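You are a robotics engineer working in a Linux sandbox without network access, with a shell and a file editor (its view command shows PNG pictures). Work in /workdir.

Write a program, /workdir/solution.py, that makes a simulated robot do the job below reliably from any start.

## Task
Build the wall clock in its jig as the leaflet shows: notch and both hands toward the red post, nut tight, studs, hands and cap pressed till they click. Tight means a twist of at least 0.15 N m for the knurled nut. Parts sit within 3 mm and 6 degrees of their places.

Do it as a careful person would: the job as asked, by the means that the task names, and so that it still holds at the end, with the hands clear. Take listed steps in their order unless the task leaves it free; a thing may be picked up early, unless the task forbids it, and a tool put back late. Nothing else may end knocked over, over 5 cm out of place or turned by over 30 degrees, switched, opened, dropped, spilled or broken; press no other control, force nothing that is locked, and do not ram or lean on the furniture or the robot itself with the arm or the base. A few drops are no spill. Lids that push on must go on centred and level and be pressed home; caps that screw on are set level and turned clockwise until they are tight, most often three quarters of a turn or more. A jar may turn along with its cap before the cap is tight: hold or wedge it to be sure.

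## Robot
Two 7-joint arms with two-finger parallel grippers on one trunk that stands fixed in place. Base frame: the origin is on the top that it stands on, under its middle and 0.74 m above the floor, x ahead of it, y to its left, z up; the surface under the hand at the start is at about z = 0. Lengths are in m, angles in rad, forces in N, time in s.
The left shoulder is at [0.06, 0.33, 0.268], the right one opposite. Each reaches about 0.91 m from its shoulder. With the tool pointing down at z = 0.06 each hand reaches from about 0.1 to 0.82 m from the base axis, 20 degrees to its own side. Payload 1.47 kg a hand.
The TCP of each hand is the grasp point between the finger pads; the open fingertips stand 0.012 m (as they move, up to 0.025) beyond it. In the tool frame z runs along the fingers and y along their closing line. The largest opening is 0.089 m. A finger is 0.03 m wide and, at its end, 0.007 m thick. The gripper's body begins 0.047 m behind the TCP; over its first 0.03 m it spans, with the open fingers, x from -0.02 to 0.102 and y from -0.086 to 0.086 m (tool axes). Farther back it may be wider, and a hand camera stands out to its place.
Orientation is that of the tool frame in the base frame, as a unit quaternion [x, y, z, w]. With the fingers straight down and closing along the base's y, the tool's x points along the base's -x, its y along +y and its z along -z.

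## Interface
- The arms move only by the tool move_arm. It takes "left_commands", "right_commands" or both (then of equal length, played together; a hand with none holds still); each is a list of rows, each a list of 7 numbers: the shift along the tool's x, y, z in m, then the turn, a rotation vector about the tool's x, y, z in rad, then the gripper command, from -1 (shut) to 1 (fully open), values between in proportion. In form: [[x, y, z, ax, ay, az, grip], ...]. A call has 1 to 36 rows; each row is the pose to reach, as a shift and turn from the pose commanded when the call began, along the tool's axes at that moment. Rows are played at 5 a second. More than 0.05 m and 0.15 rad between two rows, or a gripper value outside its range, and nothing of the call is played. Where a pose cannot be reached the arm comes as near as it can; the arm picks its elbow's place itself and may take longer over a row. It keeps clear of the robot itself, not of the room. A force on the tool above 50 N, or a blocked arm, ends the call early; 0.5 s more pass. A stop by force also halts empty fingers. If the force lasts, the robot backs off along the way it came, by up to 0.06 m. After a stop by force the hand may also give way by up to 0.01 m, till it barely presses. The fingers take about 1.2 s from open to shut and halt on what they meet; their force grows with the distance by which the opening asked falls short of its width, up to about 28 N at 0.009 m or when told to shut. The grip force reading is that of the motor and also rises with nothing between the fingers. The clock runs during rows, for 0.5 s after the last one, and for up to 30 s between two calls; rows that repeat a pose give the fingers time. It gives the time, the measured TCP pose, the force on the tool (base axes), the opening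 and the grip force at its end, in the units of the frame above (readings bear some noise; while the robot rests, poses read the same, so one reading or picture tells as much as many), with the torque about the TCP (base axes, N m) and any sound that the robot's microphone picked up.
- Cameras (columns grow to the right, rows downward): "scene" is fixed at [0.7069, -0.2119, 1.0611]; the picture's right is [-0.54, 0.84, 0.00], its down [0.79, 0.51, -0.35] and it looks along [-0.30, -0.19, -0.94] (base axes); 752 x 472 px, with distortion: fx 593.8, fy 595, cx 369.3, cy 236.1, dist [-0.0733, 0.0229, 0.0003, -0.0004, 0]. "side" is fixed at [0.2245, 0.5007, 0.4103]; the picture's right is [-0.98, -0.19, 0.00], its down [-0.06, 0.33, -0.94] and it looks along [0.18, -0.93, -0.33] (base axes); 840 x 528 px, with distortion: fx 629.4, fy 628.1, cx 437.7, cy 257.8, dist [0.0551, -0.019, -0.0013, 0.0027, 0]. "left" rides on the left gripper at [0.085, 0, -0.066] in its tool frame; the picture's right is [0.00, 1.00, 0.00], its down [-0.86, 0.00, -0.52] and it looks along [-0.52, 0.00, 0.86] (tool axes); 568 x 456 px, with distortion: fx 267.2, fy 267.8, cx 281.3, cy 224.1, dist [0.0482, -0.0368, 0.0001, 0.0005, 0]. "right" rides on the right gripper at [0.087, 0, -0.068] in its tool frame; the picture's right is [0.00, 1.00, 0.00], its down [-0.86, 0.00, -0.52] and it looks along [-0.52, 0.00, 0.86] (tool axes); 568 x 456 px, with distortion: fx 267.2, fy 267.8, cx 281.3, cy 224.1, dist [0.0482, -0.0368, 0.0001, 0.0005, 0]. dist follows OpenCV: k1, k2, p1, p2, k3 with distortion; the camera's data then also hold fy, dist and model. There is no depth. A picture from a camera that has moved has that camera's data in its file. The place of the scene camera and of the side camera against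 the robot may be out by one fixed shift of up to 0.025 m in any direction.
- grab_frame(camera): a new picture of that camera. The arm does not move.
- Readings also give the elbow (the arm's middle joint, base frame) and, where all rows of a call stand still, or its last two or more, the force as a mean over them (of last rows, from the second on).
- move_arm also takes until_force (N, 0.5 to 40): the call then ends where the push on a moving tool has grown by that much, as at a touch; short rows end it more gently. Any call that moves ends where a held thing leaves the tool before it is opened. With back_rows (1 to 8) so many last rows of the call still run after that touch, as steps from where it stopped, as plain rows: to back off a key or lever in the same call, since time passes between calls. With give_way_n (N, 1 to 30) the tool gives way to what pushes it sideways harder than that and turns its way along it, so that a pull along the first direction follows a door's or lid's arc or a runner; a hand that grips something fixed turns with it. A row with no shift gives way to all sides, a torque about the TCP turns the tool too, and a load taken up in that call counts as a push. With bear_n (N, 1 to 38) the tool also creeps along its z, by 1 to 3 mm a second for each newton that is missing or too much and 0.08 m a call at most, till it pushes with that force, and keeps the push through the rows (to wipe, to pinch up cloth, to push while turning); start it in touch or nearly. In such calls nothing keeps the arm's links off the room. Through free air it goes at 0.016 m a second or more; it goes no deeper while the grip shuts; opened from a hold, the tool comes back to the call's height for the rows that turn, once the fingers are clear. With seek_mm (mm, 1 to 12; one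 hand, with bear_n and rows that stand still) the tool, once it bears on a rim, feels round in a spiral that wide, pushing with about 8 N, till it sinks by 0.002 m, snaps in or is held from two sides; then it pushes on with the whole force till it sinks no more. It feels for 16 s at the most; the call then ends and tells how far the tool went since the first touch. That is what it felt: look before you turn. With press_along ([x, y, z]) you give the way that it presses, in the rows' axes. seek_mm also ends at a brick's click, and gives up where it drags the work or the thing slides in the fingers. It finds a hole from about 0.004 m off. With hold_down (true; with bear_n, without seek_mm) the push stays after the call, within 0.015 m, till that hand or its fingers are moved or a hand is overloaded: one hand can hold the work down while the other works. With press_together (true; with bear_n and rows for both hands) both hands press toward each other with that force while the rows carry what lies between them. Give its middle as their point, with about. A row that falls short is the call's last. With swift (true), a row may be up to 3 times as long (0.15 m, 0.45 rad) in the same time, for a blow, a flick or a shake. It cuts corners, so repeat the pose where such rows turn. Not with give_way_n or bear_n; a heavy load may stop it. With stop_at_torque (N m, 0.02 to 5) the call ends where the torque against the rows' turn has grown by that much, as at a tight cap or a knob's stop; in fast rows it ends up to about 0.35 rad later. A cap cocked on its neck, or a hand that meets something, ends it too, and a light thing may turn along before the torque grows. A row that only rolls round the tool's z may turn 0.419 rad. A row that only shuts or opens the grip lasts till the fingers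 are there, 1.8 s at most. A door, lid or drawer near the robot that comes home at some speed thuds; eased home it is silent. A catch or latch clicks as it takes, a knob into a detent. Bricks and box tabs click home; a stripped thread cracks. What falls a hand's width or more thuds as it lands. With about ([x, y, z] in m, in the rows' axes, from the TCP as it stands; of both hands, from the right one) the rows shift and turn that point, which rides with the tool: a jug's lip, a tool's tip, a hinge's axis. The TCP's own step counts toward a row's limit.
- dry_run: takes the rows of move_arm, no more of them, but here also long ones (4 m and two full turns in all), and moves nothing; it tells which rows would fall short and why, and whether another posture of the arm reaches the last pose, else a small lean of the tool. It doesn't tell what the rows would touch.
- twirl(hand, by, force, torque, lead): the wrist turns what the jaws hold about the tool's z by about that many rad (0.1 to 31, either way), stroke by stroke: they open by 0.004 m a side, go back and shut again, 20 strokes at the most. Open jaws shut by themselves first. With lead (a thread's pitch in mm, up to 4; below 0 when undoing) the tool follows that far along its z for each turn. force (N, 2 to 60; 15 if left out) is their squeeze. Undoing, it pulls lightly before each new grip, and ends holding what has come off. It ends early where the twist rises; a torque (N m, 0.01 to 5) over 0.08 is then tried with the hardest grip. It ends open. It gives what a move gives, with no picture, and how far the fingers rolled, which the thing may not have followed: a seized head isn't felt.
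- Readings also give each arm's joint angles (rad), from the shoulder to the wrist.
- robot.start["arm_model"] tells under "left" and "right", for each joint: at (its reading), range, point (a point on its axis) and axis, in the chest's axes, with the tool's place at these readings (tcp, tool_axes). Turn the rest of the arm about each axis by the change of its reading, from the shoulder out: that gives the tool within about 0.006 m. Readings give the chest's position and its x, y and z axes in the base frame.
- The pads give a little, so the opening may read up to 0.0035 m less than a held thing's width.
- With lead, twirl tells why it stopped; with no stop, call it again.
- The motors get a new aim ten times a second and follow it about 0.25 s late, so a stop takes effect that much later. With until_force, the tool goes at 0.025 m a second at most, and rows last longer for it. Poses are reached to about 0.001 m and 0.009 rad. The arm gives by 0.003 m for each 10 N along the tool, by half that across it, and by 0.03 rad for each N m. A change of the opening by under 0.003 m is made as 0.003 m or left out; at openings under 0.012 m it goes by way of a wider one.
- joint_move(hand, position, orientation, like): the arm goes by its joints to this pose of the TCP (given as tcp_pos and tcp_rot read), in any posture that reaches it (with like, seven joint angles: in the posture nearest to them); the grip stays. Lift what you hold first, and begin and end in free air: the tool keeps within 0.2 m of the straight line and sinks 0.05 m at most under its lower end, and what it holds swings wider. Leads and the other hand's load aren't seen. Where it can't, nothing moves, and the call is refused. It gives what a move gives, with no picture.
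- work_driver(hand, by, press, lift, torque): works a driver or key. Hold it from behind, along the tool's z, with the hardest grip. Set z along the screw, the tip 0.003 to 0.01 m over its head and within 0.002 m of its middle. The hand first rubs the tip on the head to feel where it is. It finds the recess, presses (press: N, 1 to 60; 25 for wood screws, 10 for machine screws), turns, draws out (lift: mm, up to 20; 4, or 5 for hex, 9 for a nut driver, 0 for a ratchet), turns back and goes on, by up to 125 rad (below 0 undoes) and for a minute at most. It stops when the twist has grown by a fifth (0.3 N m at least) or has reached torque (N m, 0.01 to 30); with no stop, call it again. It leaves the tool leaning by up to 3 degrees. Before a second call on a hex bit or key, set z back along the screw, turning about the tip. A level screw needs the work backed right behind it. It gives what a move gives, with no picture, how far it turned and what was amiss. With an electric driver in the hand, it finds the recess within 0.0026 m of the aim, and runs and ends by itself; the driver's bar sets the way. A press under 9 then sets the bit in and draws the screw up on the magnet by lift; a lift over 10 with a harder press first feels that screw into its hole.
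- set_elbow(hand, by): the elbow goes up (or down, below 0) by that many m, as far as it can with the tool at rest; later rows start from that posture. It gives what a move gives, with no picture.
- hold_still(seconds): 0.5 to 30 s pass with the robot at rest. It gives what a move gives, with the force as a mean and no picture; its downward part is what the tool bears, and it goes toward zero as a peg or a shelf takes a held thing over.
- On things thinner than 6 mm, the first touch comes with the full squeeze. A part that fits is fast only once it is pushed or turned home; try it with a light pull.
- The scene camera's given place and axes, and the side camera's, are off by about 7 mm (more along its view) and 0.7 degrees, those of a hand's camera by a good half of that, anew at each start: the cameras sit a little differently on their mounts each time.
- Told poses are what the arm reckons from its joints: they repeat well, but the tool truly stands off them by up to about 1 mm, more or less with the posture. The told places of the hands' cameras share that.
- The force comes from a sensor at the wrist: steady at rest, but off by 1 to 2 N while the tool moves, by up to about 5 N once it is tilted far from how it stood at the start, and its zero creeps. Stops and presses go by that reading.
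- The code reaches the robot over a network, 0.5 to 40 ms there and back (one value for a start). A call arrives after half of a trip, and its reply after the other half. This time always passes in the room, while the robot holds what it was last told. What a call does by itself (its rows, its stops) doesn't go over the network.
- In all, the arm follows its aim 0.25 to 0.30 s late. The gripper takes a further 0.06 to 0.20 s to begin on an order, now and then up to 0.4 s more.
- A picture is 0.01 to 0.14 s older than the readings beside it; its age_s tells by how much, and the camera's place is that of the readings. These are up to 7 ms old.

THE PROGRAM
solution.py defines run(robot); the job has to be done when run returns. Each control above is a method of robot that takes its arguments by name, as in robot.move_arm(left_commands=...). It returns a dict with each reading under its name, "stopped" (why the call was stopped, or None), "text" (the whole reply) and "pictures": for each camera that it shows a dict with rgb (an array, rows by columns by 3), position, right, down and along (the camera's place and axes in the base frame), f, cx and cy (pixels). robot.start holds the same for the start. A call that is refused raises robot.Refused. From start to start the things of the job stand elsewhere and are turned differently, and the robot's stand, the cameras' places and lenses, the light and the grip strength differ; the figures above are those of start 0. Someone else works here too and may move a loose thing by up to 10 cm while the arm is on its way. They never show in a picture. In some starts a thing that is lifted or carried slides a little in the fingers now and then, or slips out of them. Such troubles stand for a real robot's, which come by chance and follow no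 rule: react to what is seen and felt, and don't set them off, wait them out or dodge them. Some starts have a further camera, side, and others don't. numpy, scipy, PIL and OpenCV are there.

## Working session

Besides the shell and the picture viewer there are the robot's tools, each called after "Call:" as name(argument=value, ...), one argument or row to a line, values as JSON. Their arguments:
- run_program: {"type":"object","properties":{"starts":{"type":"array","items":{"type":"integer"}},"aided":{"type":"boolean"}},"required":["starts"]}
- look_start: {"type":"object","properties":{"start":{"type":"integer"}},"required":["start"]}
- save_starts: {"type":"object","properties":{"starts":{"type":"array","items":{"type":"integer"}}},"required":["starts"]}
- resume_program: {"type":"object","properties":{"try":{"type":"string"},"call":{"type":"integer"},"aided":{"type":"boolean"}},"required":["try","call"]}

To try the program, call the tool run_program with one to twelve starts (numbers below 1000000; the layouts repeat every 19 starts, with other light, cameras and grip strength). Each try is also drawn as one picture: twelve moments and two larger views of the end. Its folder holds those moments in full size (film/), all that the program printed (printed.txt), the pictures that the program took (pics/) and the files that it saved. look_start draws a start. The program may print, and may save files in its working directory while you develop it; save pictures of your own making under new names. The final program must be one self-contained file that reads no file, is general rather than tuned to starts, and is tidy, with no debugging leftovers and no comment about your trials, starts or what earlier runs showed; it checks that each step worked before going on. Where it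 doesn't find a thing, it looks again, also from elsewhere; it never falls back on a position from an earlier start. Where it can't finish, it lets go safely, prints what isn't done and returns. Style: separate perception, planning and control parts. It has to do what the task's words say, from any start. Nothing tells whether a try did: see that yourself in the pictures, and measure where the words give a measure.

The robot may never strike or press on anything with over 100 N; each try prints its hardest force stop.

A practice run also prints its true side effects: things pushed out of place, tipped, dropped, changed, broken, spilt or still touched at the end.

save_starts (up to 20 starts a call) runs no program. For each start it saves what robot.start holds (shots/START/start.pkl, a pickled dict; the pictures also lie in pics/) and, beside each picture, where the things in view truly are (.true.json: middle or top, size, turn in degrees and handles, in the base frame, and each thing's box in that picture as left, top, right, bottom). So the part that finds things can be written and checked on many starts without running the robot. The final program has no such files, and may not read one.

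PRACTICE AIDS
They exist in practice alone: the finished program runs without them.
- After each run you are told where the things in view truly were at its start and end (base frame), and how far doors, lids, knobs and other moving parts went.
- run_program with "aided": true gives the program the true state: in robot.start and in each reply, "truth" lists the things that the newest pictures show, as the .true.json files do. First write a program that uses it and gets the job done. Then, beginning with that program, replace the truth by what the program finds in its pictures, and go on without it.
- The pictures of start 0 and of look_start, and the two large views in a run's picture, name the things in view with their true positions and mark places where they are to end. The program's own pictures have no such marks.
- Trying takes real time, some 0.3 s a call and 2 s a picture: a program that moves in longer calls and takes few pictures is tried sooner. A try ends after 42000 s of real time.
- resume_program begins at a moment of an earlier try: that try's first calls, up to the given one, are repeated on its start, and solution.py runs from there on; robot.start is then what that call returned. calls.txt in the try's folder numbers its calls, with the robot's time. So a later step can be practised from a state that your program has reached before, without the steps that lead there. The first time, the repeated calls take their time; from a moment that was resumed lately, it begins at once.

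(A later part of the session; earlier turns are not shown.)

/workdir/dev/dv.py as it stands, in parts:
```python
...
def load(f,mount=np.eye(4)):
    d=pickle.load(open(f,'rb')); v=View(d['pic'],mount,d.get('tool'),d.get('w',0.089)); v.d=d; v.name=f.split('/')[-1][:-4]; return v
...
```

```bash
cd /workdir && cat src/10_models.py src/34_grasps.py
```

```text
# ----------------------------------------------------------------------------------------------------------------------
# Dimensions. The jig's frame lies on the table under the shaft, with x toward the red post.
# ----------------------------------------------------------------------------------------------------------------------

PLATE_LOW, PLATE_HIGH = (-0.07, -0.07, 0.0), (0.115, 0.07, 0.01)
POSTS = [(x, y) for x in (-0.055, 0.055) for y in (-0.055, 0.055)]
POST_RADIUS, POST_TOP = 0.0059, 0.0663
RED_POST, RED_POST_RADIUS, RED_POST_TOP = (0.098, 0.0), 0.0039, 0.08
HOUSING_HALF, POCKET_HALF, HOUSING_TOP = 0.0358, 0.0288, 0.057
MOVEMENT_HALF, MOVEMENT_TOP = 0.028, 0.061
SHAFT_STEPS = [(0.004, 0.085), (0.0027, 0.093), (0.0018, 0.1), (0.0012, 0.105)]  # radius and top of each step
THREAD_TOP, SHAFT_TIP = SHAFT_STEPS[0][1], SHAFT_STEPS[-1][1]

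BOARD_HALF, BOARD_TOP, RIDGE_TOP = (0.08, 0.125), 0.014, 0.022
BOARD_HOLES = [(-0.058, y) for y in (0.052, 0.0, -0.052, -0.104)]
RIDGES = [((0.052, y), 0.003) for y in (0.102, 0.058, -0.01, -0.052)]  # middle and half width; all are 0.036 long
RIDGES += [((-0.005, y), 0.005) for y in (0.1, 0.048)] + [((-0.005, y), 0.003) for y in (-0.063, -0.103)]

FACE_RADIUS, FACE_THICKNESS = 0.1, 0.006
NOTCH_ROOT, NOTCH_HALF_WIDTH = 0.093, 0.005
STUD_HOLES = [0.08 * heading(quarter * np.pi / 2) for quarter in range(4)]
STAND_RADIUS, STAND_TOP = 0.045, 0.04

LEAFLET_HALF_WIDTH, LEAFLET_TOP, LEAFLET_SLOPE = 0.21, 0.265, 0.62  # its frame lies under its lower edge


@dataclass(frozen=True)
class Part:
    """A part that goes on the shaft. Its frame lies in its underside, at the hole, with x toward its long end."""
    name: str
    radius: float
    hole: float
    height: float
    seat: float  # height of its underside in the finished clock
    slot: tuple = None  # x, y and yaw on the parts board
    tips: float = 0.0  # how high above its underside the fingertips should stand
    blade: tuple = ()  # half of the outline of its long end
    grips: tuple = (0.0,)  # the places along its x where it can be taken, the best first


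HANGER = Part("hanger", 0.01, 0.0043, 0.002, 0.061, (-0.005, -0.062, -np.pi / 2), -0.002,
              ((-0.01, 0.004), (-0.004, 0.01), (0.046, 0.01), (0.052, 0.004)), (0.021, 0.032, 0.044, 0.008))
RUBBER = Part("rubber washer", 0.0105, 0.0044, 0.003, 0.063, (-0.005, 0.1, 0.0), -0.002)
BRASS = Part("brass washer", 0.01, 0.0043, 0.002, 0.072, (-0.005, 0.048, 0.0), -0.003)
NUT = Part("nut", 0.0125, 0.004, 0.009, 0.074)
HOUR = Part("hour hand", 0.007, 0.0026, 0.007, 0.086, (0.052, 0.09, -np.pi / 2), 0.001,
            ((-0.015, 0.0043), (0.004, 0.003), (0.036, 0.0055), (0.051, 0.0)))
MINUTE = Part("minute hand", 0.007, 0.00175, 0.007, 0.093, (0.052, -0.02, -np.pi / 2), 0.001,
              ((-0.015, 0.0043), (0.004, 0.003), (0.05, 0.004), (0.071, 0.0)))
CAP = Part("cap", 0.0065, 0.0015, 0.011, 0.1)
FACE = Part("clock face", FACE_RADIUS, 0.0046, FACE_THICKNESS, 0.066)
BOARD_PARTS = (HANGER, RUBBER, BRASS, HOUR, MINUTE)


@dataclass(frozen=True)
class Body:
    """A small turned part that lies about loose: convex pieces, each given as rings of radius and height."""
    name: str
    pieces: tuple

    def rings(self, piece):
        angles = np.arange(24) * np.pi / 12
        return np.array([(radius * np.cos(angle), radius * np.sin(angle), z) for radius, z in piece for angle in angles])

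    def underside(self, pose):
        return min(place(pose, self.rings(piece))[:, 2].min() for piece in self.pieces)

    @property
    def width(self):
        return 2 * max(radius for radius, _ in self.pieces[0])

    @property
    def height(self):
        return max(z for _, z in self.pieces[0])

    @property
    def middle(self):
        return self.height / 2 * Z

    @property
    def reach(self):
        return max(np.hypot(radius, z - self.middle[2]) for piece in self.pieces for radius, z in piece)


STUD_PIN = 0.006
STUD_BODY = Body("stud", (((0.006, 0.0), (0.006, 0.0088), (0.0048, 0.01), (0.005, 0.0012)),
                          ((0.0024, 0.0), (0.0024, -0.0046), (0.0013, -0.006))))
NUT_BODY = Body("nut", (((0.0125, 0.0), (0.0125, 0.009)),))
CAP_BODY = Body("cap", (((0.0065, 0.0), (0.0065, 0.009), (0.0045, 0.011), (0.005, 0.002)),))
BODIES = {NUT: NUT_BODY, CAP: CAP_BODY}


@dataclass(eq=False)
class Item:
    """A loose part and where it lies."""
    body: Body
    pose: np.ndarray
    attempts: int = 0

    @property
    def centre(self):
        return place(self.pose, self.body.middle)

    @property
    def axis(self):
        return self.pose[:3, 2]

    @property
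    def ball(self):
        return Ball(self.centre, self.body.reach)


@dataclass
class Load:
    """What the hand holds: a Part or a Body, its pose in the tool frame, the opening, and where the tool took it."""
    thing: object
    held: np.ndarray
    width: float
    origin: np.ndarray

    def balls(self):
        """Spheres that fill it, in the tool frame."""
        thing = self.thing
        if isinstance(thing, Body):
            rows = [(0, 0, thing.height / 2, thing.height / 2)]
        else:
            rows = [(x, 0, 0.003, 0.004) for x in np.arange(thing.blade[0][0], thing.blade[-1][0], 0.008)] if thing.blade else []
        rows = np.reshape(rows, (-1, 4))
        return np.c_[place(self.held, rows[:, :3]), rows[:, 3]]


CAMERA_PLACE, CAMERA_SLANT = (0.086, 0.0, -0.067), 0.543  # in the tool frame; it looks past the fingertips
FULL_OPENING = 0.089
FINGER_HALF_WIDTH, FINGER_THICKNESS = 0.015, 0.007


def fingertip(opening):
    """How far the fingertips stand beyond the TCP."""
    return float(np.interp(opening, [0, 0.008, 0.025, 0.04, 0.06, 0.089], [0.0244, 0.025, 0.0252, 0.0241, 0.021, 0.0124]))


def gripper_balls(opening):
    """Spheres that fill the gripper, in the tool frame; those of the fingers come first."""
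    tip, half = fingertip(opening), opening / 2
    rows = []
    for side, (back, radius) in itertools.product((-1, 1), ((0.003, 0.0035), (0.009, 0.0035), (0.018, 0.006),
                                                           (0.027, 0.006), (0.036, 0.006), (0.045, 0.008))):
        rows += [(x, side * (half + radius), tip - back, radius)
                 for x in np.linspace(-1, 1, 6 if radius < 0.005 else 4) * (FINGER_HALF_WIDTH - 0.85 * radius)]
    joint, knuckle = np.array([half + 0.01, tip - 0.055]), np.array([0.043 + 0.362 * opening, -0.043 - 0.36 * opening])
    for side, x, share in itertools.product((-1, 1), (-0.006, 0.006), np.linspace(0, 1, 4)):
        y, z = joint + share * (knuckle - joint)
        rows.append((x, side * y, z, 0.01))
    rows += [(x, y, -0.063, 0.013) for x in (-0.01, 0.01) for y in (-0.036, -0.012, 0.012, 0.036)]
    rows += [(0, y, z, 0.028) for y in (-0.021, 0.021) for z in (-0.085, -0.11, -0.135)]
    rows += [(-0.043, y, z, 0.012) for y in (-0.007, 0.007) for z in (-0.093, -0.117)]
    rows += [(0.087, 0, -0.087, 0.023), (0.058, 0, -0.112, 0.012)]
    rows += [(0, 0, z, 0.04) for z in (-0.17, -0.21, -0.25)]
    return np.array(rows)


def jig_solids(jig):
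    return [Box.spanning(jig, PLATE_LOW, PLATE_HIGH),
            Box.spanning(jig, (-HOUSING_HALF, -HOUSING_HALF, 0), (HOUSING_HALF, HOUSING_HALF, HOUSING_TOP)),
            Box.spanning(jig, (-MOVEMENT_HALF, -MOVEMENT_HALF, 0), (MOVEMENT_HALF, MOVEMENT_HALF, MOVEMENT_TOP)),
            Column(jig[:2, 3], 0.004, 0, SHAFT_TIP),
            Column(place(jig, (*RED_POST, 0)), RED_POST_RADIUS, 0, RED_POST_TOP),
            *[Column(place(jig, (*post, 0)), POST_RADIUS, 0, POST_TOP) for post in POSTS]]


def board_solids(board):
    return [Box.spanning(board, (-BOARD_HALF[0], -BOARD_HALF[1], 0), (*BOARD_HALF, BOARD_TOP)),
            *[Box.spanning(board, (x - 0.018, y - half, 0), (x + 0.018, y + half, RIDGE_TOP)) for (x, y), half in RIDGES]]


def part_solids(part, pose):
    solids = [Column(pose[:2, 3], part.radius, pose[2, 3], pose[2, 3] + part.height)]
    if part.blade:
        xs, ys = zip(*part.blade)
        solids.append(Box.spanning(pose, (min(xs), -max(ys), 0), (max(xs), max(ys), 0.002)))
    return solids


# ----------------------------------------------------------------------------------------------------------------------
# Grasps
# ----------------------------------------------------------------------------------------------------------------------

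TIP = fingertip(0.015)
ALL_ROUND = np.arange(12) * np.pi / 6
PAD_END = TIP - 0.002
STUD_OFFSET = -0.0115  # a stud is held at the pads' edge, so that its pin stands clear of the fingers


@dataclass
class Grasp:
    tool: np.ndarray
    width: float  # of the part between the pads
    gap: float = 0.011  # by how much more the jaws are open before they shut
    cost: float = 0.0
    spare: float = 0.001  # the fingertips feel for what the part lies on and stay this far off it; None if they don't
    from_above: bool = False  # whether the hand comes straight down rather than along its fingers

    @property
    def way(self):
        return -Z if self.from_above else self.tool[:3, 2]

    def back(self, distance):
        return shifted(self.tool, -distance * self.way)

    def chain(self):
        """Above the part, and at the part with enough lift for the clearance from its support not to count."""
        return [self.back(0.025), shifted(self.tool, 0.0025 * Z)]

    def following(self, old, new):
        """The grasp after its part has turned out to lie at the new pose rather than the old one."""
        tool = turned(self.tool, old[:3, 3], turn_of(new @ inverse(old)) * Z)
        return replace(self, tool=shifted(tool, (new - old)[:3, 3] * (1, 1, 0)))


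def fingers_at(point, yaw, lean=0.0, offset=0.0):
    """The tool pose that has a point between the fingertips, `offset` from their middle toward the camera."""
    return hand_down(point, yaw, lean) @ make_pose((-offset, 0, -TIP))


def lowest_corner(tool):
    return place(tool, [(-FINGER_HALF_WIDTH, 0, TIP), (FINGER_HALF_WIDTH, 0, TIP)])[:, 2].min()


def squared(held):
    """The pose of a part in the tool frame once the pads have centred it and turned its flanks to themselves."""
    axis, side = held[:3, 2], Y * np.sign(held[1, 1] + 1e-9)
    if abs(axis[1]) > 0.7:
        return held
    axis = unit(axis * (1, 0, 1))
    return make_pose(held[:3, 3] * (1, 0, 1), np.array([np.cross(side, axis), side, axis]).T)


def part_grasps(part, pose, solids):
    """The grasps of a flat part, however it lies, that bring the pads far enough down its edges.

    The pads end short of the fingertips, so on a bare surface only the corners of far-leaning fingers get a hold."""
    solids = [solid for solid in solids if solid.distance(pose[:3, 3]) < 0.3]
    width, gap = 2 * part.radius, 0.012
    balls = np.r_[gripper_balls(width + gap), gripper_balls(width)]
    if part.blade:
        yaws = np.arctan2(-pose[0, 1], pose[1, 1]) + ALL_ROUND[::6]
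    else:
        yaws = yaw_of(pose) + ALL_ROUND if abs(pose[2, 2]) > 0.98 else np.arctan2(pose[1, 2], pose[0, 2]) + ALL_ROUND[::6]
    slants = ((0.0, 0.0), (-0.2, -0.009), (0.2, 0.009), (-0.6, -0.013), (0.6, 0.013), (-1.15, -0.0214))
    sinks = np.linspace(0, max(part.height / 2 - part.tips, 0.0025), 13)
    grasps = []
    for (rank, x), yaw, (lean, offset) in itertools.product(enumerate(part.grips), yaws, slants):
        edge = place(pose, x * X + np.linspace(0, part.height, 21)[:, None] * Z)
        tool = fingers_at(edge[10], yaw, lean, offset)
        tool = shifted(tool, (edge[10, 2] - lowest_corner(tool)) * Z)
        centres = place(tool, balls[:, :3]) - np.r_[-0.02, -0.01, sinks][:, None, None] * Z
        free = int(np.cumprod((distance_to(solids, centres) - balls[:, 3]).min(1) > -0.0005).sum()) - 2
        if free > 0:
            tool, grounded = shifted(tool, -sinks[free - 1] * Z), free < len(sinks)
            across, _, along = place(inverse(tool), edge).T
            hold = part.height * np.mean((np.abs(across) < FINGER_HALF_WIDTH) & (along < PAD_END))
            if hold > 0.0006:
                cost = 2.2 * abs(lean) ** 0.5 + 1500 * max(0.0018 - hold, 0) + 0.5 * grounded + 0.2 * rank
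                grasps.append(Grasp(tool, width, gap, cost, 0.0 if grounded else None, True))
    return sorted(grasps, key=lambda grasp: grasp.cost)[:40]


def mounting_grasps(item, level):
    """The grasps in which a loose part can be mounted; there are none if it lies the wrong way."""
    foot = item.centre * (1, 1, 0) + (level + 0.001) * Z
    if item.body is STUD_BODY:
        tools = [fingers_at(foot, np.arctan2(item.axis[1], item.axis[0]), 0, STUD_OFFSET)] if abs(item.axis[2]) < 0.15 else []
    else:
        tools = [fingers_at(foot + 0.001 * Z, yaw) for yaw in ALL_ROUND] if item.axis[2] > 0.98 else []
    return [Grasp(tool, item.body.width) for tool in tools]


def bites(item):
    """The ways for the jaws to shut on a loose part: yaws, turns away from them, line of touch, width and cost."""
    body, along = item.body, np.arctan2(item.axis[1], item.axis[0])
    flank = place(item.pose, np.linspace(0, body.height, 21)[:, None] * Z)
    if abs(item.axis[2]) > 0.97:
        yield [0.0], np.arange(48) * np.pi / 24, flank, body.width, np.zeros(48)
    else:
        turns = np.array([0, -0.2, 0.2, -0.4, 0.4] if body is STUD_BODY else [0.0])
        yield [along, along + np.pi], turns, flank, body.width, 2 * np.abs(turns)
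    if body is STUD_BODY and abs(item.axis[2]) < 0.15:
        ends = place(item.pose, (body.height - STUD_PIN) / 2 * Z) + np.linspace(-0.002, 0.002, 9)[:, None] * Z
        yield [along - np.pi / 2, along + np.pi / 2], np.zeros(1), ends, body.height + STUD_PIN, np.full(1, 0.8)


def shifting_grasps(item, level, gap, solids, count=60):
    """The best grasps of any kind, the jaws open by `gap` more than the part is wide, that keep the gripper clear."""
    solids = [solid for solid in solids if solid.distance(item.centre) < 0.3]
    best_offset = STUD_OFFSET if item.body is STUD_BODY and abs(item.axis[2]) > 0.97 else 0.0
    leans = np.outer((0.3, 0.6, 0.85, 1.05), (-1, 1)).ravel().tolist() + [0.0]
    offsets = np.outer((0.006, 0.0105, 0.013), (-1, 1)).ravel().tolist() + [0.0]
    grasps = []
    for yaws, turns, touch, width, turn_costs in bites(item):
        middle, balls = touch.mean(0), gripper_balls(width + gap)
        spins = np.array([turned(np.eye(4), middle, turn * Z) for turn in turns])
        for yaw, lean, offset, lift in itertools.product(yaws, leans, offsets, (0.001, 0.003, 0.005)):
            tool = fingers_at(middle, yaw, lean, offset)
            tool = tool @ make_pose(Z * (lowest_corner(tool) - level - lift) / np.cos(lean))
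            x, _, z = place(inverse(tool), touch).T
            hold = np.linalg.norm(touch[-1] - touch[0]) * np.mean((np.abs(x) < FINGER_HALF_WIDTH - 0.002) & (z < PAD_END))
            if hold > 0.0035:
                tools = spins @ tool
                centres = np.einsum("nab,mb->nma", tools[:, :3, :3], balls[:, :3]) + tools[:, None, :3, 3] + 0.0025 * Z
                clearances = (distance_to(solids, centres) - balls[:, 3]).min(1)
                costs = (0.8 * abs(lean) + 25 * abs(offset - best_offset) + 150 * max(0.007 - hold, 0) + turn_costs
                         + 400 * np.maximum(0.003 - clearances, 0))
                grasps += [Grasp(tools[index], width, gap, costs[index]) for index in np.flatnonzero(clearances > 0.0002)]
    chosen = {}
    for grasp in sorted(grasps, key=lambda grasp: grasp.cost):
        chosen.setdefault(tuple(np.round(2.5 * grasp.tool[:3, ::2]).flat), grasp)
    return list(chosen.values())[:count]


def setting_down(body, held):
    """Tool poses, best first, that set a part down at the origin so that it comes to rest the right way."""
    options = []
    for lean in np.arange(-23, 19) * 0.05:
        tool = hand_down(np.zeros(3), 0.0, lean)
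        tool = shifted(tool, -place(tool @ held, body.middle))
        underside, upness = body.underside(tool @ held), np.arccos(abs((tool @ held)[2, 2]))
        floor = min(underside, lowest_corner(tool))
        tilt = max(np.pi / 2 - upness - 0.45 * (abs(held[2, 2]) > 0.8), 0) if body is STUD_BODY else upness
        options.append((6 * tilt + 150 * (underside - floor) + 0.1 * abs(lean), shifted(tool, -floor * Z)))
    return [tool for _, tool in sorted(options, key=lambda option: option[0])[:2]]


@dataclass
class Pinch:
    """A way to take the face by its rim: at an angle from the notch, with the tool's y up (1) or down (-1)."""
    angle: float
    side: int

    OPENING, DEPTH, PITCH, TILT, CARRY = 0.018, 0.016, np.radians(22), np.radians(8), 0.122

    def tool(self, face, pitch=0.0, depth=DEPTH):
        out, up = heading(self.angle), self.side * Z
        rim = out * FACE_RADIUS - FACE_THICKNESS / 2 * Z
        flat = make_pose(rim + out * (TIP - depth), np.array([np.cross(out, up), up, -out]).T)
        return face @ turned(flat, rim, pitch * np.cross(out, Z))

    def scoop(self, face, share):
        """The stand is too low for a level hand, so the hand comes in pitched and tips the face up to meet it."""
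        out = heading(self.angle)
        tipped = face @ turned(np.eye(4), -out * STAND_RADIUS - FACE_THICKNESS * Z, share * self.TILT * np.cross(out, Z))
        return self.tool(tipped, (1 - share) * self.PITCH)

    def chain(self, face, seat):
        """From before the face on its stand to behind the face on its seat."""
        lifted, over = (shifted(pose, (self.CARRY - pose[2, 3]) * Z) for pose in (face, seat))
        halfway = flat_pose(*(lifted + over)[:2, 3] / 2, yaw_of(lifted + over), self.CARRY)
        return [self.tool(face, self.PITCH, -0.015), self.scoop(face, 0), self.scoop(face, 1),
                self.tool(lifted), self.tool(halfway), *self.ending(seat)]

    def ending(self, seat):
        """Over the seat, on it, and drawn back from it."""
        face = shifted(seat, FACE_THICKNESS * Z)
        return [self.tool(shifted(face, (self.CARRY - face[2, 3]) * Z)), self.tool(face), self.tool(face, depth=-0.008)]


def notch_hook(face, turn, height, side, flip):
    """The tool pose that has one finger of the jaws, open by 0.05, in the notch of a face turned on its stand."""
    return face @ flat_pose(0, 0, turn) @ hand_down((0.1095, side * 0.0285, fingertip(0.05) + height), flip)


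class HoleSearch:
    """Works out how a held part is off from the places and heights at which it was stopped on its way down.

    Each barrier is given by the height of its top, its x in the part's frame and the play that the part has on it."""

    def __init__(self, barriers, spreads):
        self.barriers = sorted(barriers, reverse=True)
        random = np.random.default_rng(0)
        self.errors = random.normal(size=(4000, 3)) * spreads * random.choice([1, 2, 4], (4000, 1))
        self.weights = np.exp(-0.3 * np.linalg.norm(self.errors / np.maximum(spreads, 1e-9), axis=1))

    def is_through(self, height):
        return height < self.barriers[-1][0] - 0.0025

    def explains(self, height):
        return any(abs(top - height) < 0.0018 for top, _, _ in self.barriers)

    def chances(self, offsets):
        """For each barrier, error and offset (x, y, yaw), the chance of passing."""
        x, y, yaw = np.moveaxis(self.errors + np.asarray(offsets)[..., None, :], -1, 0)
        return np.array([0.5 + 0.47 * np.tanh((play + 0.0002 - np.hypot(x, y + arm * yaw)) / 0.0003) for _, arm, play in self.barriers])

    def stopped(self, offset, height):
        """Takes a stop into account and tells the offset to try next."""
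        index = int(np.argmin([abs(top - height) for top, _, _ in self.barriers]))
        chances = self.chances(offset)
        self.weights = self.weights * chances[:index].prod(0) * (1 - chances[index])
        self.weights /= self.weights.sum()
        trials = -self.errors[np.random.default_rng(0).choice(len(self.errors), 150, p=self.weights)]
        return trials[np.argmax(self.chances(trials).prod(0) @ self.weights)]


def shaft_barriers(hole, seat):
    """The steps of the shaft that a part with this hole has to pass."""
    return [(top, 0.0, max(hole - radius, 0.0003)) for radius, top in SHAFT_STEPS if top > seat + 0.002]
```

```bash
cd /workdir && ls runs | tail -20; cat dev/sum.sh; cat dev/seg.sh; cat dev/off.py; W=220 bash dev/seg.sh 032_start2 0 75 all | head -120
```

```text
022_start8
023_start0
023_start4
024_start0
025_start0
026_start0
027_start0
028_start0
029_start15
029_start17
029_start2
029_start3
029_start5
029_start7
030_start17
030_start3
031_start17
031_start3
032_start15
032_start2
#!/bin/bash
# sum.sh run... : troubles and key results
for r in "$@"; do r=${r#runs/}; echo "== $r $(tail -n 1 runs/$r/log.txt | cut -c1-40)"; grep -E "TROUBLE|SKIPPED|UNCL|DROPPED|NO WAY|no path|LINK CLOSE|POSTURE|DRY|Error|NOT DONE|WATCHDOG|heard: (thud|crack)" runs/$r/log.txt | sed -E 's/^\[([0-9]+) [0-9]+ [0-9]+\] */\1 /; s/ +/ /g; s/([0-9]\.[0-9]{3})[0-9]+/\1/g' | cut -c1-${W:-130}
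echo -n "steps: "; grep STEP runs/$r/log.txt | sed -E 's/^\[([0-9]+) .*STEP ([0-9]+).*/\2:\1/' | tr '\n' ' '; echo
echo -n "snaps: "; grep -E "  press \[.* True at" runs/$r/log.txt | sed -E 's/.*press \[ *[-0-9.]+ +[-0-9.]+ +([-0-9.]+).*True at ([-0-9]+).*/\1(\2)/' | tr '\n' ' '; echo
echo -n "inserts: "; grep -E "  insert|  seek" runs/$r/log.txt | awk '{printf "%s ", ($4=="seek")? "S" : substr($5,1,2)}'; echo; done
#!/bin/bash
# seg.sh run from to [all]: log lines between call numbers
awk -v a=$2 -v b=$3 '{n=substr($1,2)+0} n>=a && n<=b' runs/$1/log.txt | { if [ -z "$4" ]; then grep -v -E '^\[[0-9 ]+\]     (move_arm|joint_move|hold_still)|  press \[|survey 0'; else cat; fi; } | sed -E 's/^\[([0-9]+) [0-9]+ [0-9]+\] */\1 /; s/ +/ /g; s/([0-9]\.[0-9]{3})[0-9]+/\1/g; s/; the commanded pose.*//; s/the force on the tool changed by as much as was asked/touch/; s/minus expected: //' | cut -c1-${W:-170}
from dv import *
def tp(t,dy=0,z=0): return flat_pose(t['centre'][0],t['centre'][1],np.radians(t['yaw']+dy),z)
class Fake:
    def __init__(s,k): s.start=pickle.load(open(f'/workdir/shots/{k}/start.pkl','rb'))
def world(k):
    T=tr.truth(k); b=Bench(tjig(k)); r=Fake(k)
    if k==16:
        vs=[View(p,tool=Arm(r,c).pose if c in('left','right') else None) for c,p in r.start['pictures'].items()]
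        b.jig=b.shaft=max((search([v],JIG_MARKS,(-.1,-.85),(.9,.85),np.radians([-45,-135]))[0] for v in vs),key=lambda x:x[0])[1]
    arm=min((Arm(r,s) for s in ('left','right')),key=lambda a:np.linalg.norm(a.kinematics.shoulder-b.jig[:3,3]))
    b.board=tp(T['parts board'][0],90) if 'parts board' in T else b.jig@flat_pose(0,-.25)
    b.leaflet=tp(T['leaflet'][0],90)@flat_pose(-.0935,0) if 'leaflet' in T else b.jig@flat_pose(.2,0)
    b.face=tp(T['poured clock face'][0],90,.0465); b.stand=b.face[:2,3]
    b.waiting={p:b.board@flat_pose(*p.slot,RIDGE_TOP) for p in BOARD_PARTS}
    sh=arm.kinematics.shoulder*(1,-1,1); b.other_arm=[Column(sh,.1,0,.37)]
    for n,B in (('hour stud',STUD_BODY),('knurled nut',NUT_BODY),('white cap',CAP_BODY)):
        for t in T.get(n,[]):
            c=np.array(t['centre']); tl=np.radians(t['tilt']); y=np.radians(t['yaw'])
            if B is NUT_BODY and tl>.3:
                so=[jig_solids(b.jig)[0],board_solids(b.board)[0]]; q=c*(1,1,0)+.005*Z; g=[distance_to(so,q+1e-4*a)-distance_to(so,q) for a in (X,Y)]; y=np.arctan2(g[1],g[0])
            ax=heading(y)*np.sin(tl)+Z*np.cos(tl)
            b.loose.append(Item(B,axis_pose(B,c+(.003*ax if B is STUD_BODY else 0),ax)))
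    return Rig(arm,b)
0 STEP 0 finding the jig and the parts
0 jig 1.007 [0.355 0.255] -50.000
1 joint_move p [222.9 -95.4 436.8] F [-0.1 0.1 -0.3] w 88.8 
2 joint_move p [ 267.5 -292.5 550.1] F [ 0.1 0. -0.1] w 88.8 
3 move_arm p [364.4 411.1 327.5] F [ 0. -0.1 0.2] w 29.6 
4 joint_move p [387.6 218.3 266.5] F [ 0. -0.4 0.2] w 29.6 
5 hold_still {'seconds': 0.5} p [387.7 218.6 267. ] F [ 0. -0.2 0.3] w 29.6 
7 joint_move p [325.3 238.5 182.3] F [-0.1 -0.3 0.3] w 29.6 
8 hold_still {'seconds': 0.5} p [325.4 238.3 182.5] F [-0.2 -0.3 0.3] w 29.6 
10 joint_move p [394.7 262.2 179.3] F [ 0. -0.2 0. ] w 29.6 
11 hold_still {'seconds': 0.5} p [394.6 262.2 179.3] F [-0.1 -0.2 0. ] w 29.6 
13 joint_move p [355.3 235.9 182.5] F [-0.3 0. -0.1] w 29.6 
14 hold_still {'seconds': 0.5} p [355.5 235.9 182.6] F [-0.3 -0.1 -0.1] w 29.6 
16 joint_move p [358.7 206.2 179.4] F [-0.5 -0.2 0. ] w 29.6 
17 hold_still {'seconds': 0.5} p [358.8 206.1 179.2] F [-0.5 -0.4 0.1] w 29.6 
18 calib [ 2.72 2.43 -8.67] [-0.132 -0.333 0.012] [356.45 251.19 0. ] -45.024 0.892
19 joint_move p [493.8 463.4 215.4] F [-0.2 0. 0.2] w 29.6 
20 hold_still {'seconds': 0.5} p [493.7 463.5 215.4] F [-0.1 -0.1 0.3] w 29.6 
21 survey 0.186 0.393 0.255
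22 joint_move p [345.5 125.5 230.4] F [-0.2 -0.4 0. ] w 29.6 
23 joint_move p [ 74.8 78.1 215.5] F [-0.2 -0.2 -0.3] w 29.6 
24 hold_still {'seconds': 0.5} p [ 75.2 77.8 215.6] F [-0.3 -0.2 -0.3] w 29.6 
25 survey 0.181 0.226 0.384
26 joint_move p [159.5 28.4 414. ] F [0. 0.1 0.2] w 29.6 
27 joint_move p [ 153.3 -174.5 214.7] F [ 0.1 -0.5 -0.1] w 29.6 
28 hold_still {'seconds': 0.5} p [ 153.5 -174.4 214.9] F [ 0. -0.4 0. ] w 29.6 
29 survey 0.109 0.158 0.349
30 joint_move p [ 187.6 -130.8 355. ] F [ 0.1 -0.5 -0.2] w 29.6 
31 joint_move p [ 93.2 -34.7 698.4] OFF [-0.25 -0.92 1.41] 0.004 F [ 0.1 -0.1 0.2] w 29.6 
32 joint_move p [255.6 185.3 859.2] F [-0.3 -0.1 0. ] w 29.6 
32 POSTURE differs 0.642 [ 1.831 -1.035 -0.595 1.621 0.805 1.023 -0.141]
33 joint_move p [ 35.1 90.5 741.6] OFF [-0.89 0.48 1.92] 0.004 F [-0.1 0.1 -0.2] w 29.6 
34 joint_move p [-104.7 96.3 578.1] F [-0.2 -0.2 0.3] w 29.6 
35 joint_move p [-76.8 80.1 215.8] F [-0.3 -0.4 0. ] w 29.6 
36 hold_still {'seconds': 0.5} p [-77. 80. 216.6] F [-0.5 -0.4 -0.1] w 29.6 
37 survey 0.089 0.087 0.376
38 refused it found no way there; nothing moved [ 2.028 -0.812 0.038 2.777 0.038 1.012 -0.054] [ 2.231 -1.007 -0.104 2.384 0.043 0.94 0.222 ]
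39 refused it found no way there; nothing moved [ 2.028 -0.812 0.038 2.777 0.038 1.012 -0.054] [ 2.129 -0.909 -0.033 2.580 0.040 0.976 0.084 ]
40 joint_move p [-99. 58. 280.9] F [-0.1 -0.1 0. ] w 29.6 
41 refused it found no way there; nothing moved [ 2.021 -0.862 0.049 2.679 0.087 0.997 -0.026] [ 2.129 -0.909 -0.033 2.580 0.040 0.976 0.084 ]
42 refused it found no way there; nothing moved [ 2.021 -0.862 0.049 2.679 0.087 0.997 -0.026] [ 1.959 -0.772 0.220 2.174 -0.002 0.935 0.764]
43 refused it found no way there; nothing moved [ 2.021 -0.862 0.049 2.679 0.087 0.997 -0.026] [ 1.990 -0.817 0.134 2.426 0.042 0.966 0.369]
44 refused it found no way there; nothing moved [ 2.021 -0.862 0.049 2.679 0.087 0.997 -0.026] [ 2.005 -0.839 0.091 2.552 0.064 0.981 0.171]
45 joint_move p [-107.6 46.4 310. ] F [-0.3 0. -0.2] w 29.6 
46 refused it found no way there; nothing moved [ 1.984 -0.852 0.096 2.615 0.094 0.993 0.059] [ 2.005 -0.839 0.091 2.552 0.064 0.981 0.171]
47 joint_move p [-27. 146.5 483.8] F [-0.3 -0.3 0.2] w 29.6 
47 POSTURE differs 3.027 [ 1.751 -0.648 -0.033 1.847 -2.894 -1.484 2.283]
48 refused it found no way there; nothing moved [ 1.751 -0.648 -0.033 1.847 -2.894 -1.484 2.283] [ 1.722 -0.791 -0.081 1.750 -2.155 -0.523 1.388]
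49 joint_move p [-103.5 79.9 611. ] F [-0.5 -0.1 0.5] w 29.6 
50 refused it found no way there; nothing moved [ 1.628 -0.716 -0.033 1.803 -2.442 -1.047 1.77 ] [ 1.722 -0.791 -0.081 1.750 -2.155 -0.523 1.388]
51 joint_move p [-109.9 67.4 700.7] F [ 0.2 -0.2 -0.1] w 29.6 
52 refused it found no way there; nothing moved [ 1.62 -0.752 -0.051 1.785 -2.241 -0.813 1.536] [ 1.722 -0.791 -0.081 1.750 -2.155 -0.523 1.388]
53 joint_move p [-104.2 68.8 747.5] F [-0.2 0.1 0.5] w 29.6 
54 refused it found no way there; nothing moved [ 1.686 -0.771 -0.068 1.765 -2.217 -0.665 1.471] [ 1.722 -0.791 -0.081 1.750 -2.155 -0.523 1.388]
55 joint_move p [-101.4 66.1 749.4] OFF [ -93.77 256.13 -108.31] 0.841 F [-0.1 -0.3 0. ] w 29.6 stops so far: 1 | stopped (left hand): the arm was blocked (arm near the robot's body)
55 POSTURE differs 0.491 [ 1.677 -0.768 -0.07 1.761 -2.213 -0.66 1.473]
55 TROUBLE finding the jig and the parts the arm ran into something
56 joint_move p [-70. 69.9 803.4] OFF [-167.79 193.31 -76.52] 0.795 F [2.3 5.9 1.4] w 34.1 stops so far: 2, the hardest at 62 N | stopped (left hand): the force on the tool passed its limit at 62 N (the readings are from
56 POSTURE differs 0.453 [ 1.627 -0.782 -0.105 1.74 -2.063 -0.571 1.47 ]
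56 TROUBLE finding the jig and the parts the arm ran into something
57 joint_move p [162.2 207.9 999.9] F [-0.1 -0.2 0.2] w 42.4 stops so far: 2, the hardest at 62 N
58 joint_move p [308.4 75.5 842.9] F [ 0.2 -0.4 0.3] w 42.4 stops so far: 2, the hardest at 62 N
59 joint_move p [429.3 92.5 545.8] F [ 0.3 -0.5 0.5] w 42.4 stops so far: 2, the hardest at 62 N
60 joint_move p [354.6 208.2 266.5] F [-0.2 -0.5 0.1] w 42.4 stops so far: 2, the hardest at 62 N
61 hold_still {'seconds': 0.5} p [354.6 208.2 266.5] F [-0.1 -0.5 0. ] w 42.4 stops so far: 2, the hardest at 62 N
63 joint_move p [335.6 291. 183.1] F [-0.2 -0.2 0. ] w 42.4 stops so far: 2, the hardest at 62 N
64 hold_still {'seconds': 0.5} p [335.6 290.9 183.2] F [-0.2 -0.3 -0.2] w 42.4 stops so far: 2, the hardest at 62 N
66 joint_move p [395. 239.5 179.3] F [-0.2 -0.5 0. ] w 42.4 stops so far: 2, the hardest at 62 N
67 hold_still {'seconds': 0.5} p [395. 240.4 178.5] F [-0.2 -0.2 -0.2] w 42.4 stops so far: 2, the hardest at 62 N
68 NO WAY 0 0
68 NO WAY 0 0
68 NO WAY 0 0
69 joint_move p [328.7 243.1 179.1] F [-0.1 -0.4 0.2] w 42.4 stops so far: 2, the hardest at 62 N
70 hold_still {'seconds': 0.5} p [328.8 243.2 179.2] F [-0.2 -0.3 0. ] w 42.4 stops so far: 2, the hardest at 62 N
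71 calib [ 2.23 2.48 -8.87] [-0.055 -0.243 0.020] [356.73 251.25 0. ] -44.977 0.886
72 joint_move p [493.8 464.8 215.9] F [-0.5 -0.3 0. ] w 42.4 stops so far: 2, the hardest at 62 N
73 hold_still {'seconds': 0.5} p [493.8 464.8 216.1] F [-0.4 -0.4 0. ] w 42.4 stops so far: 2, the hardest at 62 N
74 survey 0.202 0.417 0.302
75 joint_move p [345.3 126.3 231. ] F [-0.1 -0.2 0. ] w 42.4 stops so far: 2, the hardest at 62 N
```

```bash
cd /workdir && ls runs/032_start2 | head -30; ls runs/032_start2/film; cat runs/032_start2/calls.txt | sed -n 50,60p | cut -c1-300; cat dev/mont.py
```

```text
0006_over.pkl
0009_jig.pkl
0012_jig.pkl
0015_jig.pkl
0018_jig.pkl
0021_survey.pkl
0025_survey.pkl
0029_survey.pkl
0037_survey.pkl
0062_over.pkl
0065_jig.pkl
0068_jig.pkl
0071_jig.pkl
0074_survey.pkl
0078_survey.pkl
0081_survey.pkl
0086_survey.pkl
0091_survey.pkl
0094_survey.pkl
0100_survey.pkl
0112_survey.pkl
0118_face.pkl
0121_face.pkl
0127_inspect.pkl
0130_inspect.pkl
0135_aside.pkl
0138_hover.pkl
0161_inspect.pkl
0165_inspect.pkl
0169_inspect.pkl
00_0s.png
01_49s.png
02_103s.png
03_148s.png
04_246s.png
05_359s.png
06_570s.png
07_764s.png
08_941s.png
09_1100s.png
10_1354s.png
11_1560s.png
50 79.3 s hold_still
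51 79.3 s grab_frame
52 81.0 s joint_move
53 82.0 s hold_still
54 82.0 s grab_frame
55 85.3 s joint_move
56 86.3 s hold_still
57 86.3 s grab_frame
58 90.8 s joint_move
59 91.8 s hold_still
60 91.8 s grab_frame
import sys, cv2, numpy as np
# mont.py out cols scale files...
out,cols,sc=sys.argv[1],int(sys.argv[2]),float(sys.argv[3])
ims=[cv2.resize(cv2.imread(f),None,fx=sc,fy=sc,interpolation=cv2.INTER_CUBIC if sc>1 else cv2.INTER_AREA) for f in sys.argv[4:]]
h=max(i.shape[0] for i in ims); w=max(i.shape[1] for i in ims)
ims=[cv2.copyMakeBorder(i,0,h-i.shape[0],0,w-i.shape[1],cv2.BORDER_CONSTANT) for i in ims]
while len(ims)%cols: ims.append(np.zeros_like(ims[0]))
cv2.imwrite('/workdir/view/'+out+'.png',np.vstack([np.hstack(ims[i:i+cols]) for i in range(0,len(ims),cols)]))
```

```bash
cd /workdir && python3 dev/mont.py out 2 0.8 runs/032_start2/film/00_0s.png runs/032_start2/film/01_49s.png; ls runs/032_start2/*.png runs/032_start2/*.txt; cat runs/032_start2/calls.txt | sed -n 30,49p | cut -c1-300
```

```text
runs/032_start2/calls.txt
runs/032_start2/film.png
runs/032_start2/log.txt
runs/032_start2/printed.txt
30 45.2 s joint_move
31 47.2 s joint_move
32 49.5 s joint_move
33 50.7 s joint_move
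34 52.6 s joint_move
35 54.3 s joint_move
36 55.3 s hold_still
37 55.3 s grab_frame
38 57.7 s joint_move
39 59.2 s joint_move
40 64.6 s joint_move
41 66.8 s joint_move
42 67.8 s joint_move
43 68.7 s joint_move
44 69.8 s joint_move
45 71.1 s joint_move
46 72.7 s joint_move
47 74.8 s joint_move
48 76.2 s joint_move
49 78.3 s joint_move
```

View /workdir/view/out.png

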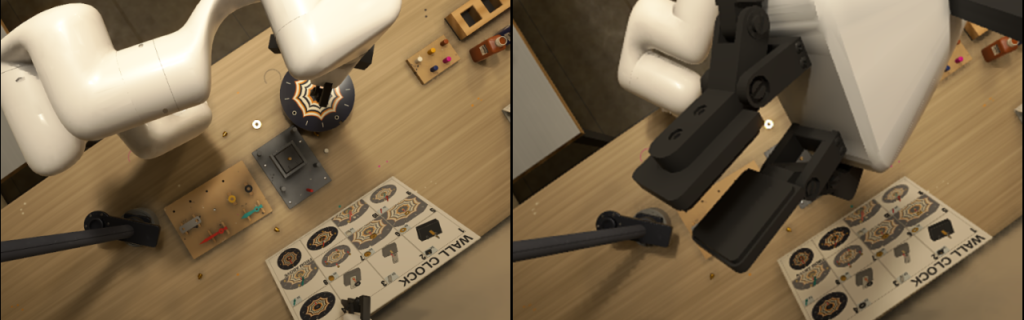

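```bash
cd /workdir && ls dev | tr '\n' ' '; grep -l dry_run dev/*.py; head -c 1500 runs/025_start0/log.txt; cat dev/build.py; python3 - <<'E'
import pickle,numpy as np
for k in range(19):
    s=pickle.load(open(f'/workdir/shots/{k}/start.pkl','rb'))
    print(k, np.round(s['pictures']['scene']['position'],2), np.round(s['pictures']['side']['position'],2) if 'side' in s['pictures'] else '', s['chest position'])
E
```

```text
B0.pkl aid.py aid2.py build.py cal.pkl cam.py dv.py e1.py e10.py e11.py e12.py e13.py e14.py e15.py e16.py e17.py e18.py e2.py e3.py e4.py e5.py e6.py e7.py e8.py e9.py ed.py fake.py lg.sh lib0.py mont.py mounts.pkl mounts2.pkl off.py p1.py p2.py p3.py pk.py r.py seg.sh sol.py strict.py sum.sh summ.py t1.py t10.py t11.py t12.py t13.py t14.py t15.py t16.py t17.py t18.py t19.py t2.py t20.py t21.py t22.py t23.py t24.py t25.py t26.py t27.py t3.py t30.py t31.py t32.py t33.py t34.py t35.py t4.py t5.py t6.py t7.py t8.py t9.py things.pkl truth.py dev/e14.py
dev/e16.py
dev/sol.py
[59 2 1]     joint_move  p [458.8 322.5 394. ]  F [0.2 0.1 0. ] w 88.9 
[60 3 2]     joint_move  p [250.4 491.5 420.6]  F [0.2 0.3 0.4] w 88.9 
[61 5 3]     move_arm  p [ 365.9 -552.9  394.1]  F [ 0.  -0.1  0. ] w 21.3 
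[62 7 4]     joint_move  p [ 461.6 -646.5  409.5]  F [-0.4  0.1  0.3] w 21.3 
[63 9 5]     joint_move  p [ 556.7 -442.8  270.6]  F [-0.1  0.1  0.4] w 21.3 
[64 10 6]     joint_move  p [ 258.7 -312.2   84.2]  F [-0.1  0.   0.4] w 21.3 
[64 10 6] probe 0 0 0 r 0.175 6 (row 7: the arm would meet the robot's body; short by 0.007 m and 0.0 rad; no clear posture reaches the last pose from here) [-1.211 -0.368  1.068  2.697 -2.625 -0.698  2.468]
[65 12 7]     joint_move  p [ 259.2 -312.4   84.3]  F [0.1 0.2 0.1] w 21.3 
[65 12 8] probe 0 0 45 r 0.175 6 (row 7: the arm would meet the robot's body; short by 0.007 m and 0.0 rad; no clear posture reaches the last pose from here) [-1.241 -0.391  1.089  2.697 -2.599 -0.709  1.656]
[66 14 9]     joint_move  p [ 258.9 -312.4   84.8]  F [-0.2  0.2  0. ] w 21.3 
[66 14 9] probe 0 0 90 r 0.175 6 (row 7: the arm would meet the robot's body; short by 0.007 m and 0.0 rad; no clear posture reaches the last pose from here) [-1.22  -0.375  1.075  2.695 -2.621 -0.703  0.897]
[67 16 10]     joint_move  p [ 258.9 -312.5   84.5]  F [-0.1  0.1  0. ] w 21.3 
[67 16 10] probe 0 0 135 r 0.175 6 (row 7: the arm would meet the robot's body; short by 0.007 m and 0.0 rad; no clear posture reaches the last pose from here) [-1.222 -0.375  1.079  2import sys, glob, re
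args=sys.argv[1:]
final='final' in args
extra=[a for a in args if a.endswith('.py')]
text=''.join(open(f).read() for f in sorted(glob.glob('/workdir/src/*.py')))
for e in extra: text+='\n'+open(e).read()
if final:
    text=''.join(l for l in text.splitlines(True) if '#DBG' not in l).rstrip()+'\n'
open('/workdir/solution.py' if 'lib' not in args else '/workdir/dev/sol.py','w').write(text)
if not extra and not final: open('/workdir/dev/sol.py','w').write(text)
compile(text,'solution','exec')
0 [ 0.71 -0.21  1.06] [0.22 0.5  0.41] [-0.0001, -0.0, 0.2682]
1 [ 0.81 -0.17  1.07] [ 1.4  -0.38  0.53] [-0.0002, -0.0, 0.2679]
2 [0.28 0.2  1.01] [0.56 0.91 0.5 ] [-0.0, 0.0, 0.268]
3 [0.87 1.16 0.33] [1.18 1.72 0.81] [-0.0, -0.0001, 0.268]
4 [0.61 0.05 1.  ] [0.71 1.1  0.51] [-0.0002, -0.0001, 0.2681]
5 [ 0.93 -0.33  1.04] [0.42 0.5  0.47] [0.0001, -0.0003, 0.268]
6 [0.29 0.93 1.1 ] [0.63 1.49 0.4 ] [-0.0, -0.0, 0.2678]
7 [0.37 0.13 1.05] [0.56 1.1  0.45] [-0.0, -0.0, 0.2678]
8 [0.15 0.46 0.47] [ 1.47 -0.55  0.36] [-0.0001, 0.0, 0.2678]
9 [0.49 0.06 1.01] [0.66 1.21 0.45] [0.0001, 0.0002, 0.2681]
10 [ 0.58 -0.35  1.13] [ 1.42 -0.43  0.36] [0.0, 0.0001, 0.2679]
11 [0.51 0.29 1.08] [0.76 1.16 0.41] [0.0001, 0.0001, 0.2677]
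12 [ 0.8  -0.2   1.06] [0.54 0.55 0.34] [-0.0001, 0.0, 0.2679]
13 [0.62 1.02 0.46] [1.07 0.55 0.38] [-0.0, 0.0, 0.2678]
14 [0.69 0.22 1.04] [0.5  1.31 0.4 ] [0.0001, -0.0001, 0.268]
15 [ 0.71 -0.24  1.03] [ 1.35 -0.59  0.33] [-0.0002, -0.0, 0.268]
16 [0.15 0.62 1.07] [0.84 1.28 0.44] [0.0, -0.0001, 0.2682]
17 [ 0.57 -0.19  0.99] [ 1.19 -0.53  0.46] [-0.0, -0.0001, 0.2681]
18 [0.49 0.59 0.36] [ 1.4  -0.55  0.47] [-0.0, -0.0, 0.2679]
```

```bash
cd /workdir && cat dev/e16.py | cut -c1-260; cat dev/r.py; cat dev/ed.py; cat dev/dv.py | head -30 | cut -c1-200
```

```text
def run(robot):
    _watch(1200)
    import re
    try:
        job=_restore(robot,'/workdir/runs/023_start0/state_01.pk'); _LOG.pop('hook')
        a=job.arm; a.reply=robot.start; a.aim=a.pose; a.grip=1.0
        park(Arm(robot,'left'),a,job.bench); a.set_opening(.021)
        sh=a.kinematics.shoulder*(1,1,0); out=heading(np.radians(5)); side=np.cross(Z,out); data=[]
        def dry(a,poses):
            back=inverse(a.aim)
            rows=[[*map(float,(back@p)[:3,3]),*map(float,turn_of(back@p)),a.grip] for p in poses]
            r=robot.dry_run(**{a.side+'_commands':rows})
            return r.get(a.side+' hand would fall short') or r['text']
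        for lean,sl in ((0,0),(.25,0),(.5,0),(.75,0),(1.0,0),(.3,.5),(.6,-.5)):
          for yaw in (0,45,90,135,180,270):
            o=turned(turned(hand_down(np.zeros(3),np.radians(yaw+5)),np.zeros(3),lean*side),np.zeros(3),sl*out)
            at=lambda r,z: shifted(o,sh+r*out+z*Z-place(o,(0,0,.025)))
            if job.rig.go([[at(.2,.06),at(.2,.04)]],0.003) is None: log('nogo',lean,sl,yaw); continue
            rs=np.arange(.2,.05,-.005); t=dry(a,[at(r,.002) for r in rs])
            m=re.search(r'row (\d+)',t); n=int(m.group(1))-1 if m else len(rs)
            log('probe',lean,sl,yaw,'r',round(rs[max(n-1,0)],3),n,t[t.find('('):][:170],a.posture)
            data.append((lean,sl,yaw,a.posture,[at(r,.002) for r in rs],n,t))
        pickle.dump(data,open('probe.pk','wb'))
    except BaseException: log(traceback.format_exc()); print('EXC')
RESUME='/workdir/runs/031_start3/state_09.pk'
def sub(p,*pairs):
    s=open('/workdir/src/'+p).read()
    for a,b in zip(pairs[::2],pairs[1::2]):
        assert s.count(a)==1,(p,a,s.count(a)); s=s.replace(a,b)
    open('/workdir/src/'+p,'w').write(s)
import sys, glob; sys.path.insert(0,'/workdir/dev')
import sol; from sol import *; import truth as tr
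sol.log=log=lambda *a: None
def load(f,mount=np.eye(4)):
    d=pickle.load(open(f,'rb')); v=View(d['pic'],mount,d.get('tool'),d.get('w',0.089)); v.d=d; v.name=f.split('/')[-1][:-4]; return v
def views(run,pat,mount=np.eye(4)): return [load(f,mount) for f in sorted(glob.glob(f'/workdir/runs/{run}/*_{pat}.pkl'))]
def tjig(s):
    o,a=tr.jig(s); return flat_pose(o[0],o[1],a)
def draw(e,pose,camera=None,sc=3,pad=15,maxs=560):
    px=e.view.project(place(pose,e.points),camera); lo=np.maximum(px.min(0)-pad,0).astype(int); hi=np.minimum(px.max(0)+pad,e.view.size).astype(int)
    sc=min(sc,maxs/(hi-lo).max())
    im=(255*(e.view.image[lo[1]:hi[1],lo[0]:hi[0],::-1]/255)**0.75).astype(np.uint8); im=cv2.resize(im,None,fx=sc,fy=sc,interpolation=cv2.INTER_CUBIC)
    er=e.errors(pose,camera)
    for p,x,w in zip(px,er,e.weights):
        cv2.circle(im,tuple((((p-lo+.5)*sc-.5)*8).astype(int).tolist()),8,(0,255,0) if abs(x)<.8 and w>.2 else (255,0,255),-1,cv2.LINE_AA,3)
    return im
def mont(ims,cols,out='m'):
    h=max(i.shape[0] for i in ims); w=max(i.shape[1] for i in ims)
    ims=[cv2.copyMakeBorder(i,0,h-i.shape[0],0,w-i.shape[1],cv2.BORDER_CONSTANT) for i in ims]
    while len(ims)%cols: ims.append(np.zeros_like(ims[0]))
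    cv2.imwrite('/workdir/view/'+out+'.png',np.vstack([np.hstack(ims[i:i+cols]) for i in range(0,len(ims),cols)]))
def rect(v,T,xr,yr,res,grid=0.01,gain=1.0):
    xs=np.arange(xr[0],xr[1],res); ys=np.arange(yr[1],yr[0],-res)
    P=place(T,np.stack([*np.meshgrid(xs,ys),np.zeros((len(ys),len(xs)))],-1))
    im=np.mean([cv2.remap(w.image[:,:,::-1].copy(),w.project(P).astype(np.float32),None,cv2.INTER_CUBIC) for w in (v if isinstance(v,list) else [v])],0)
    im=(255*np.clip(im/255.*gain,0,1)**0.7).astype(np.uint8); ov=im.copy()
    for g in np.arange(np.ceil(xr[0]/grid),xr[1]/grid):
        c=int(round((g*grid-xr[0])/res)); cv2.line(ov,(c,0),(c,len(ys)),(255,255,0),1)
        if g%2==0: [cv2.putText(i,'%d'%round(g*grid*1e3),(c+1,10),0,0.35,(0,0,255),1) for i in (im,ov)]
    for g in np.arange(np.ceil(yr[0]/grid),yr[1]/grid):
```

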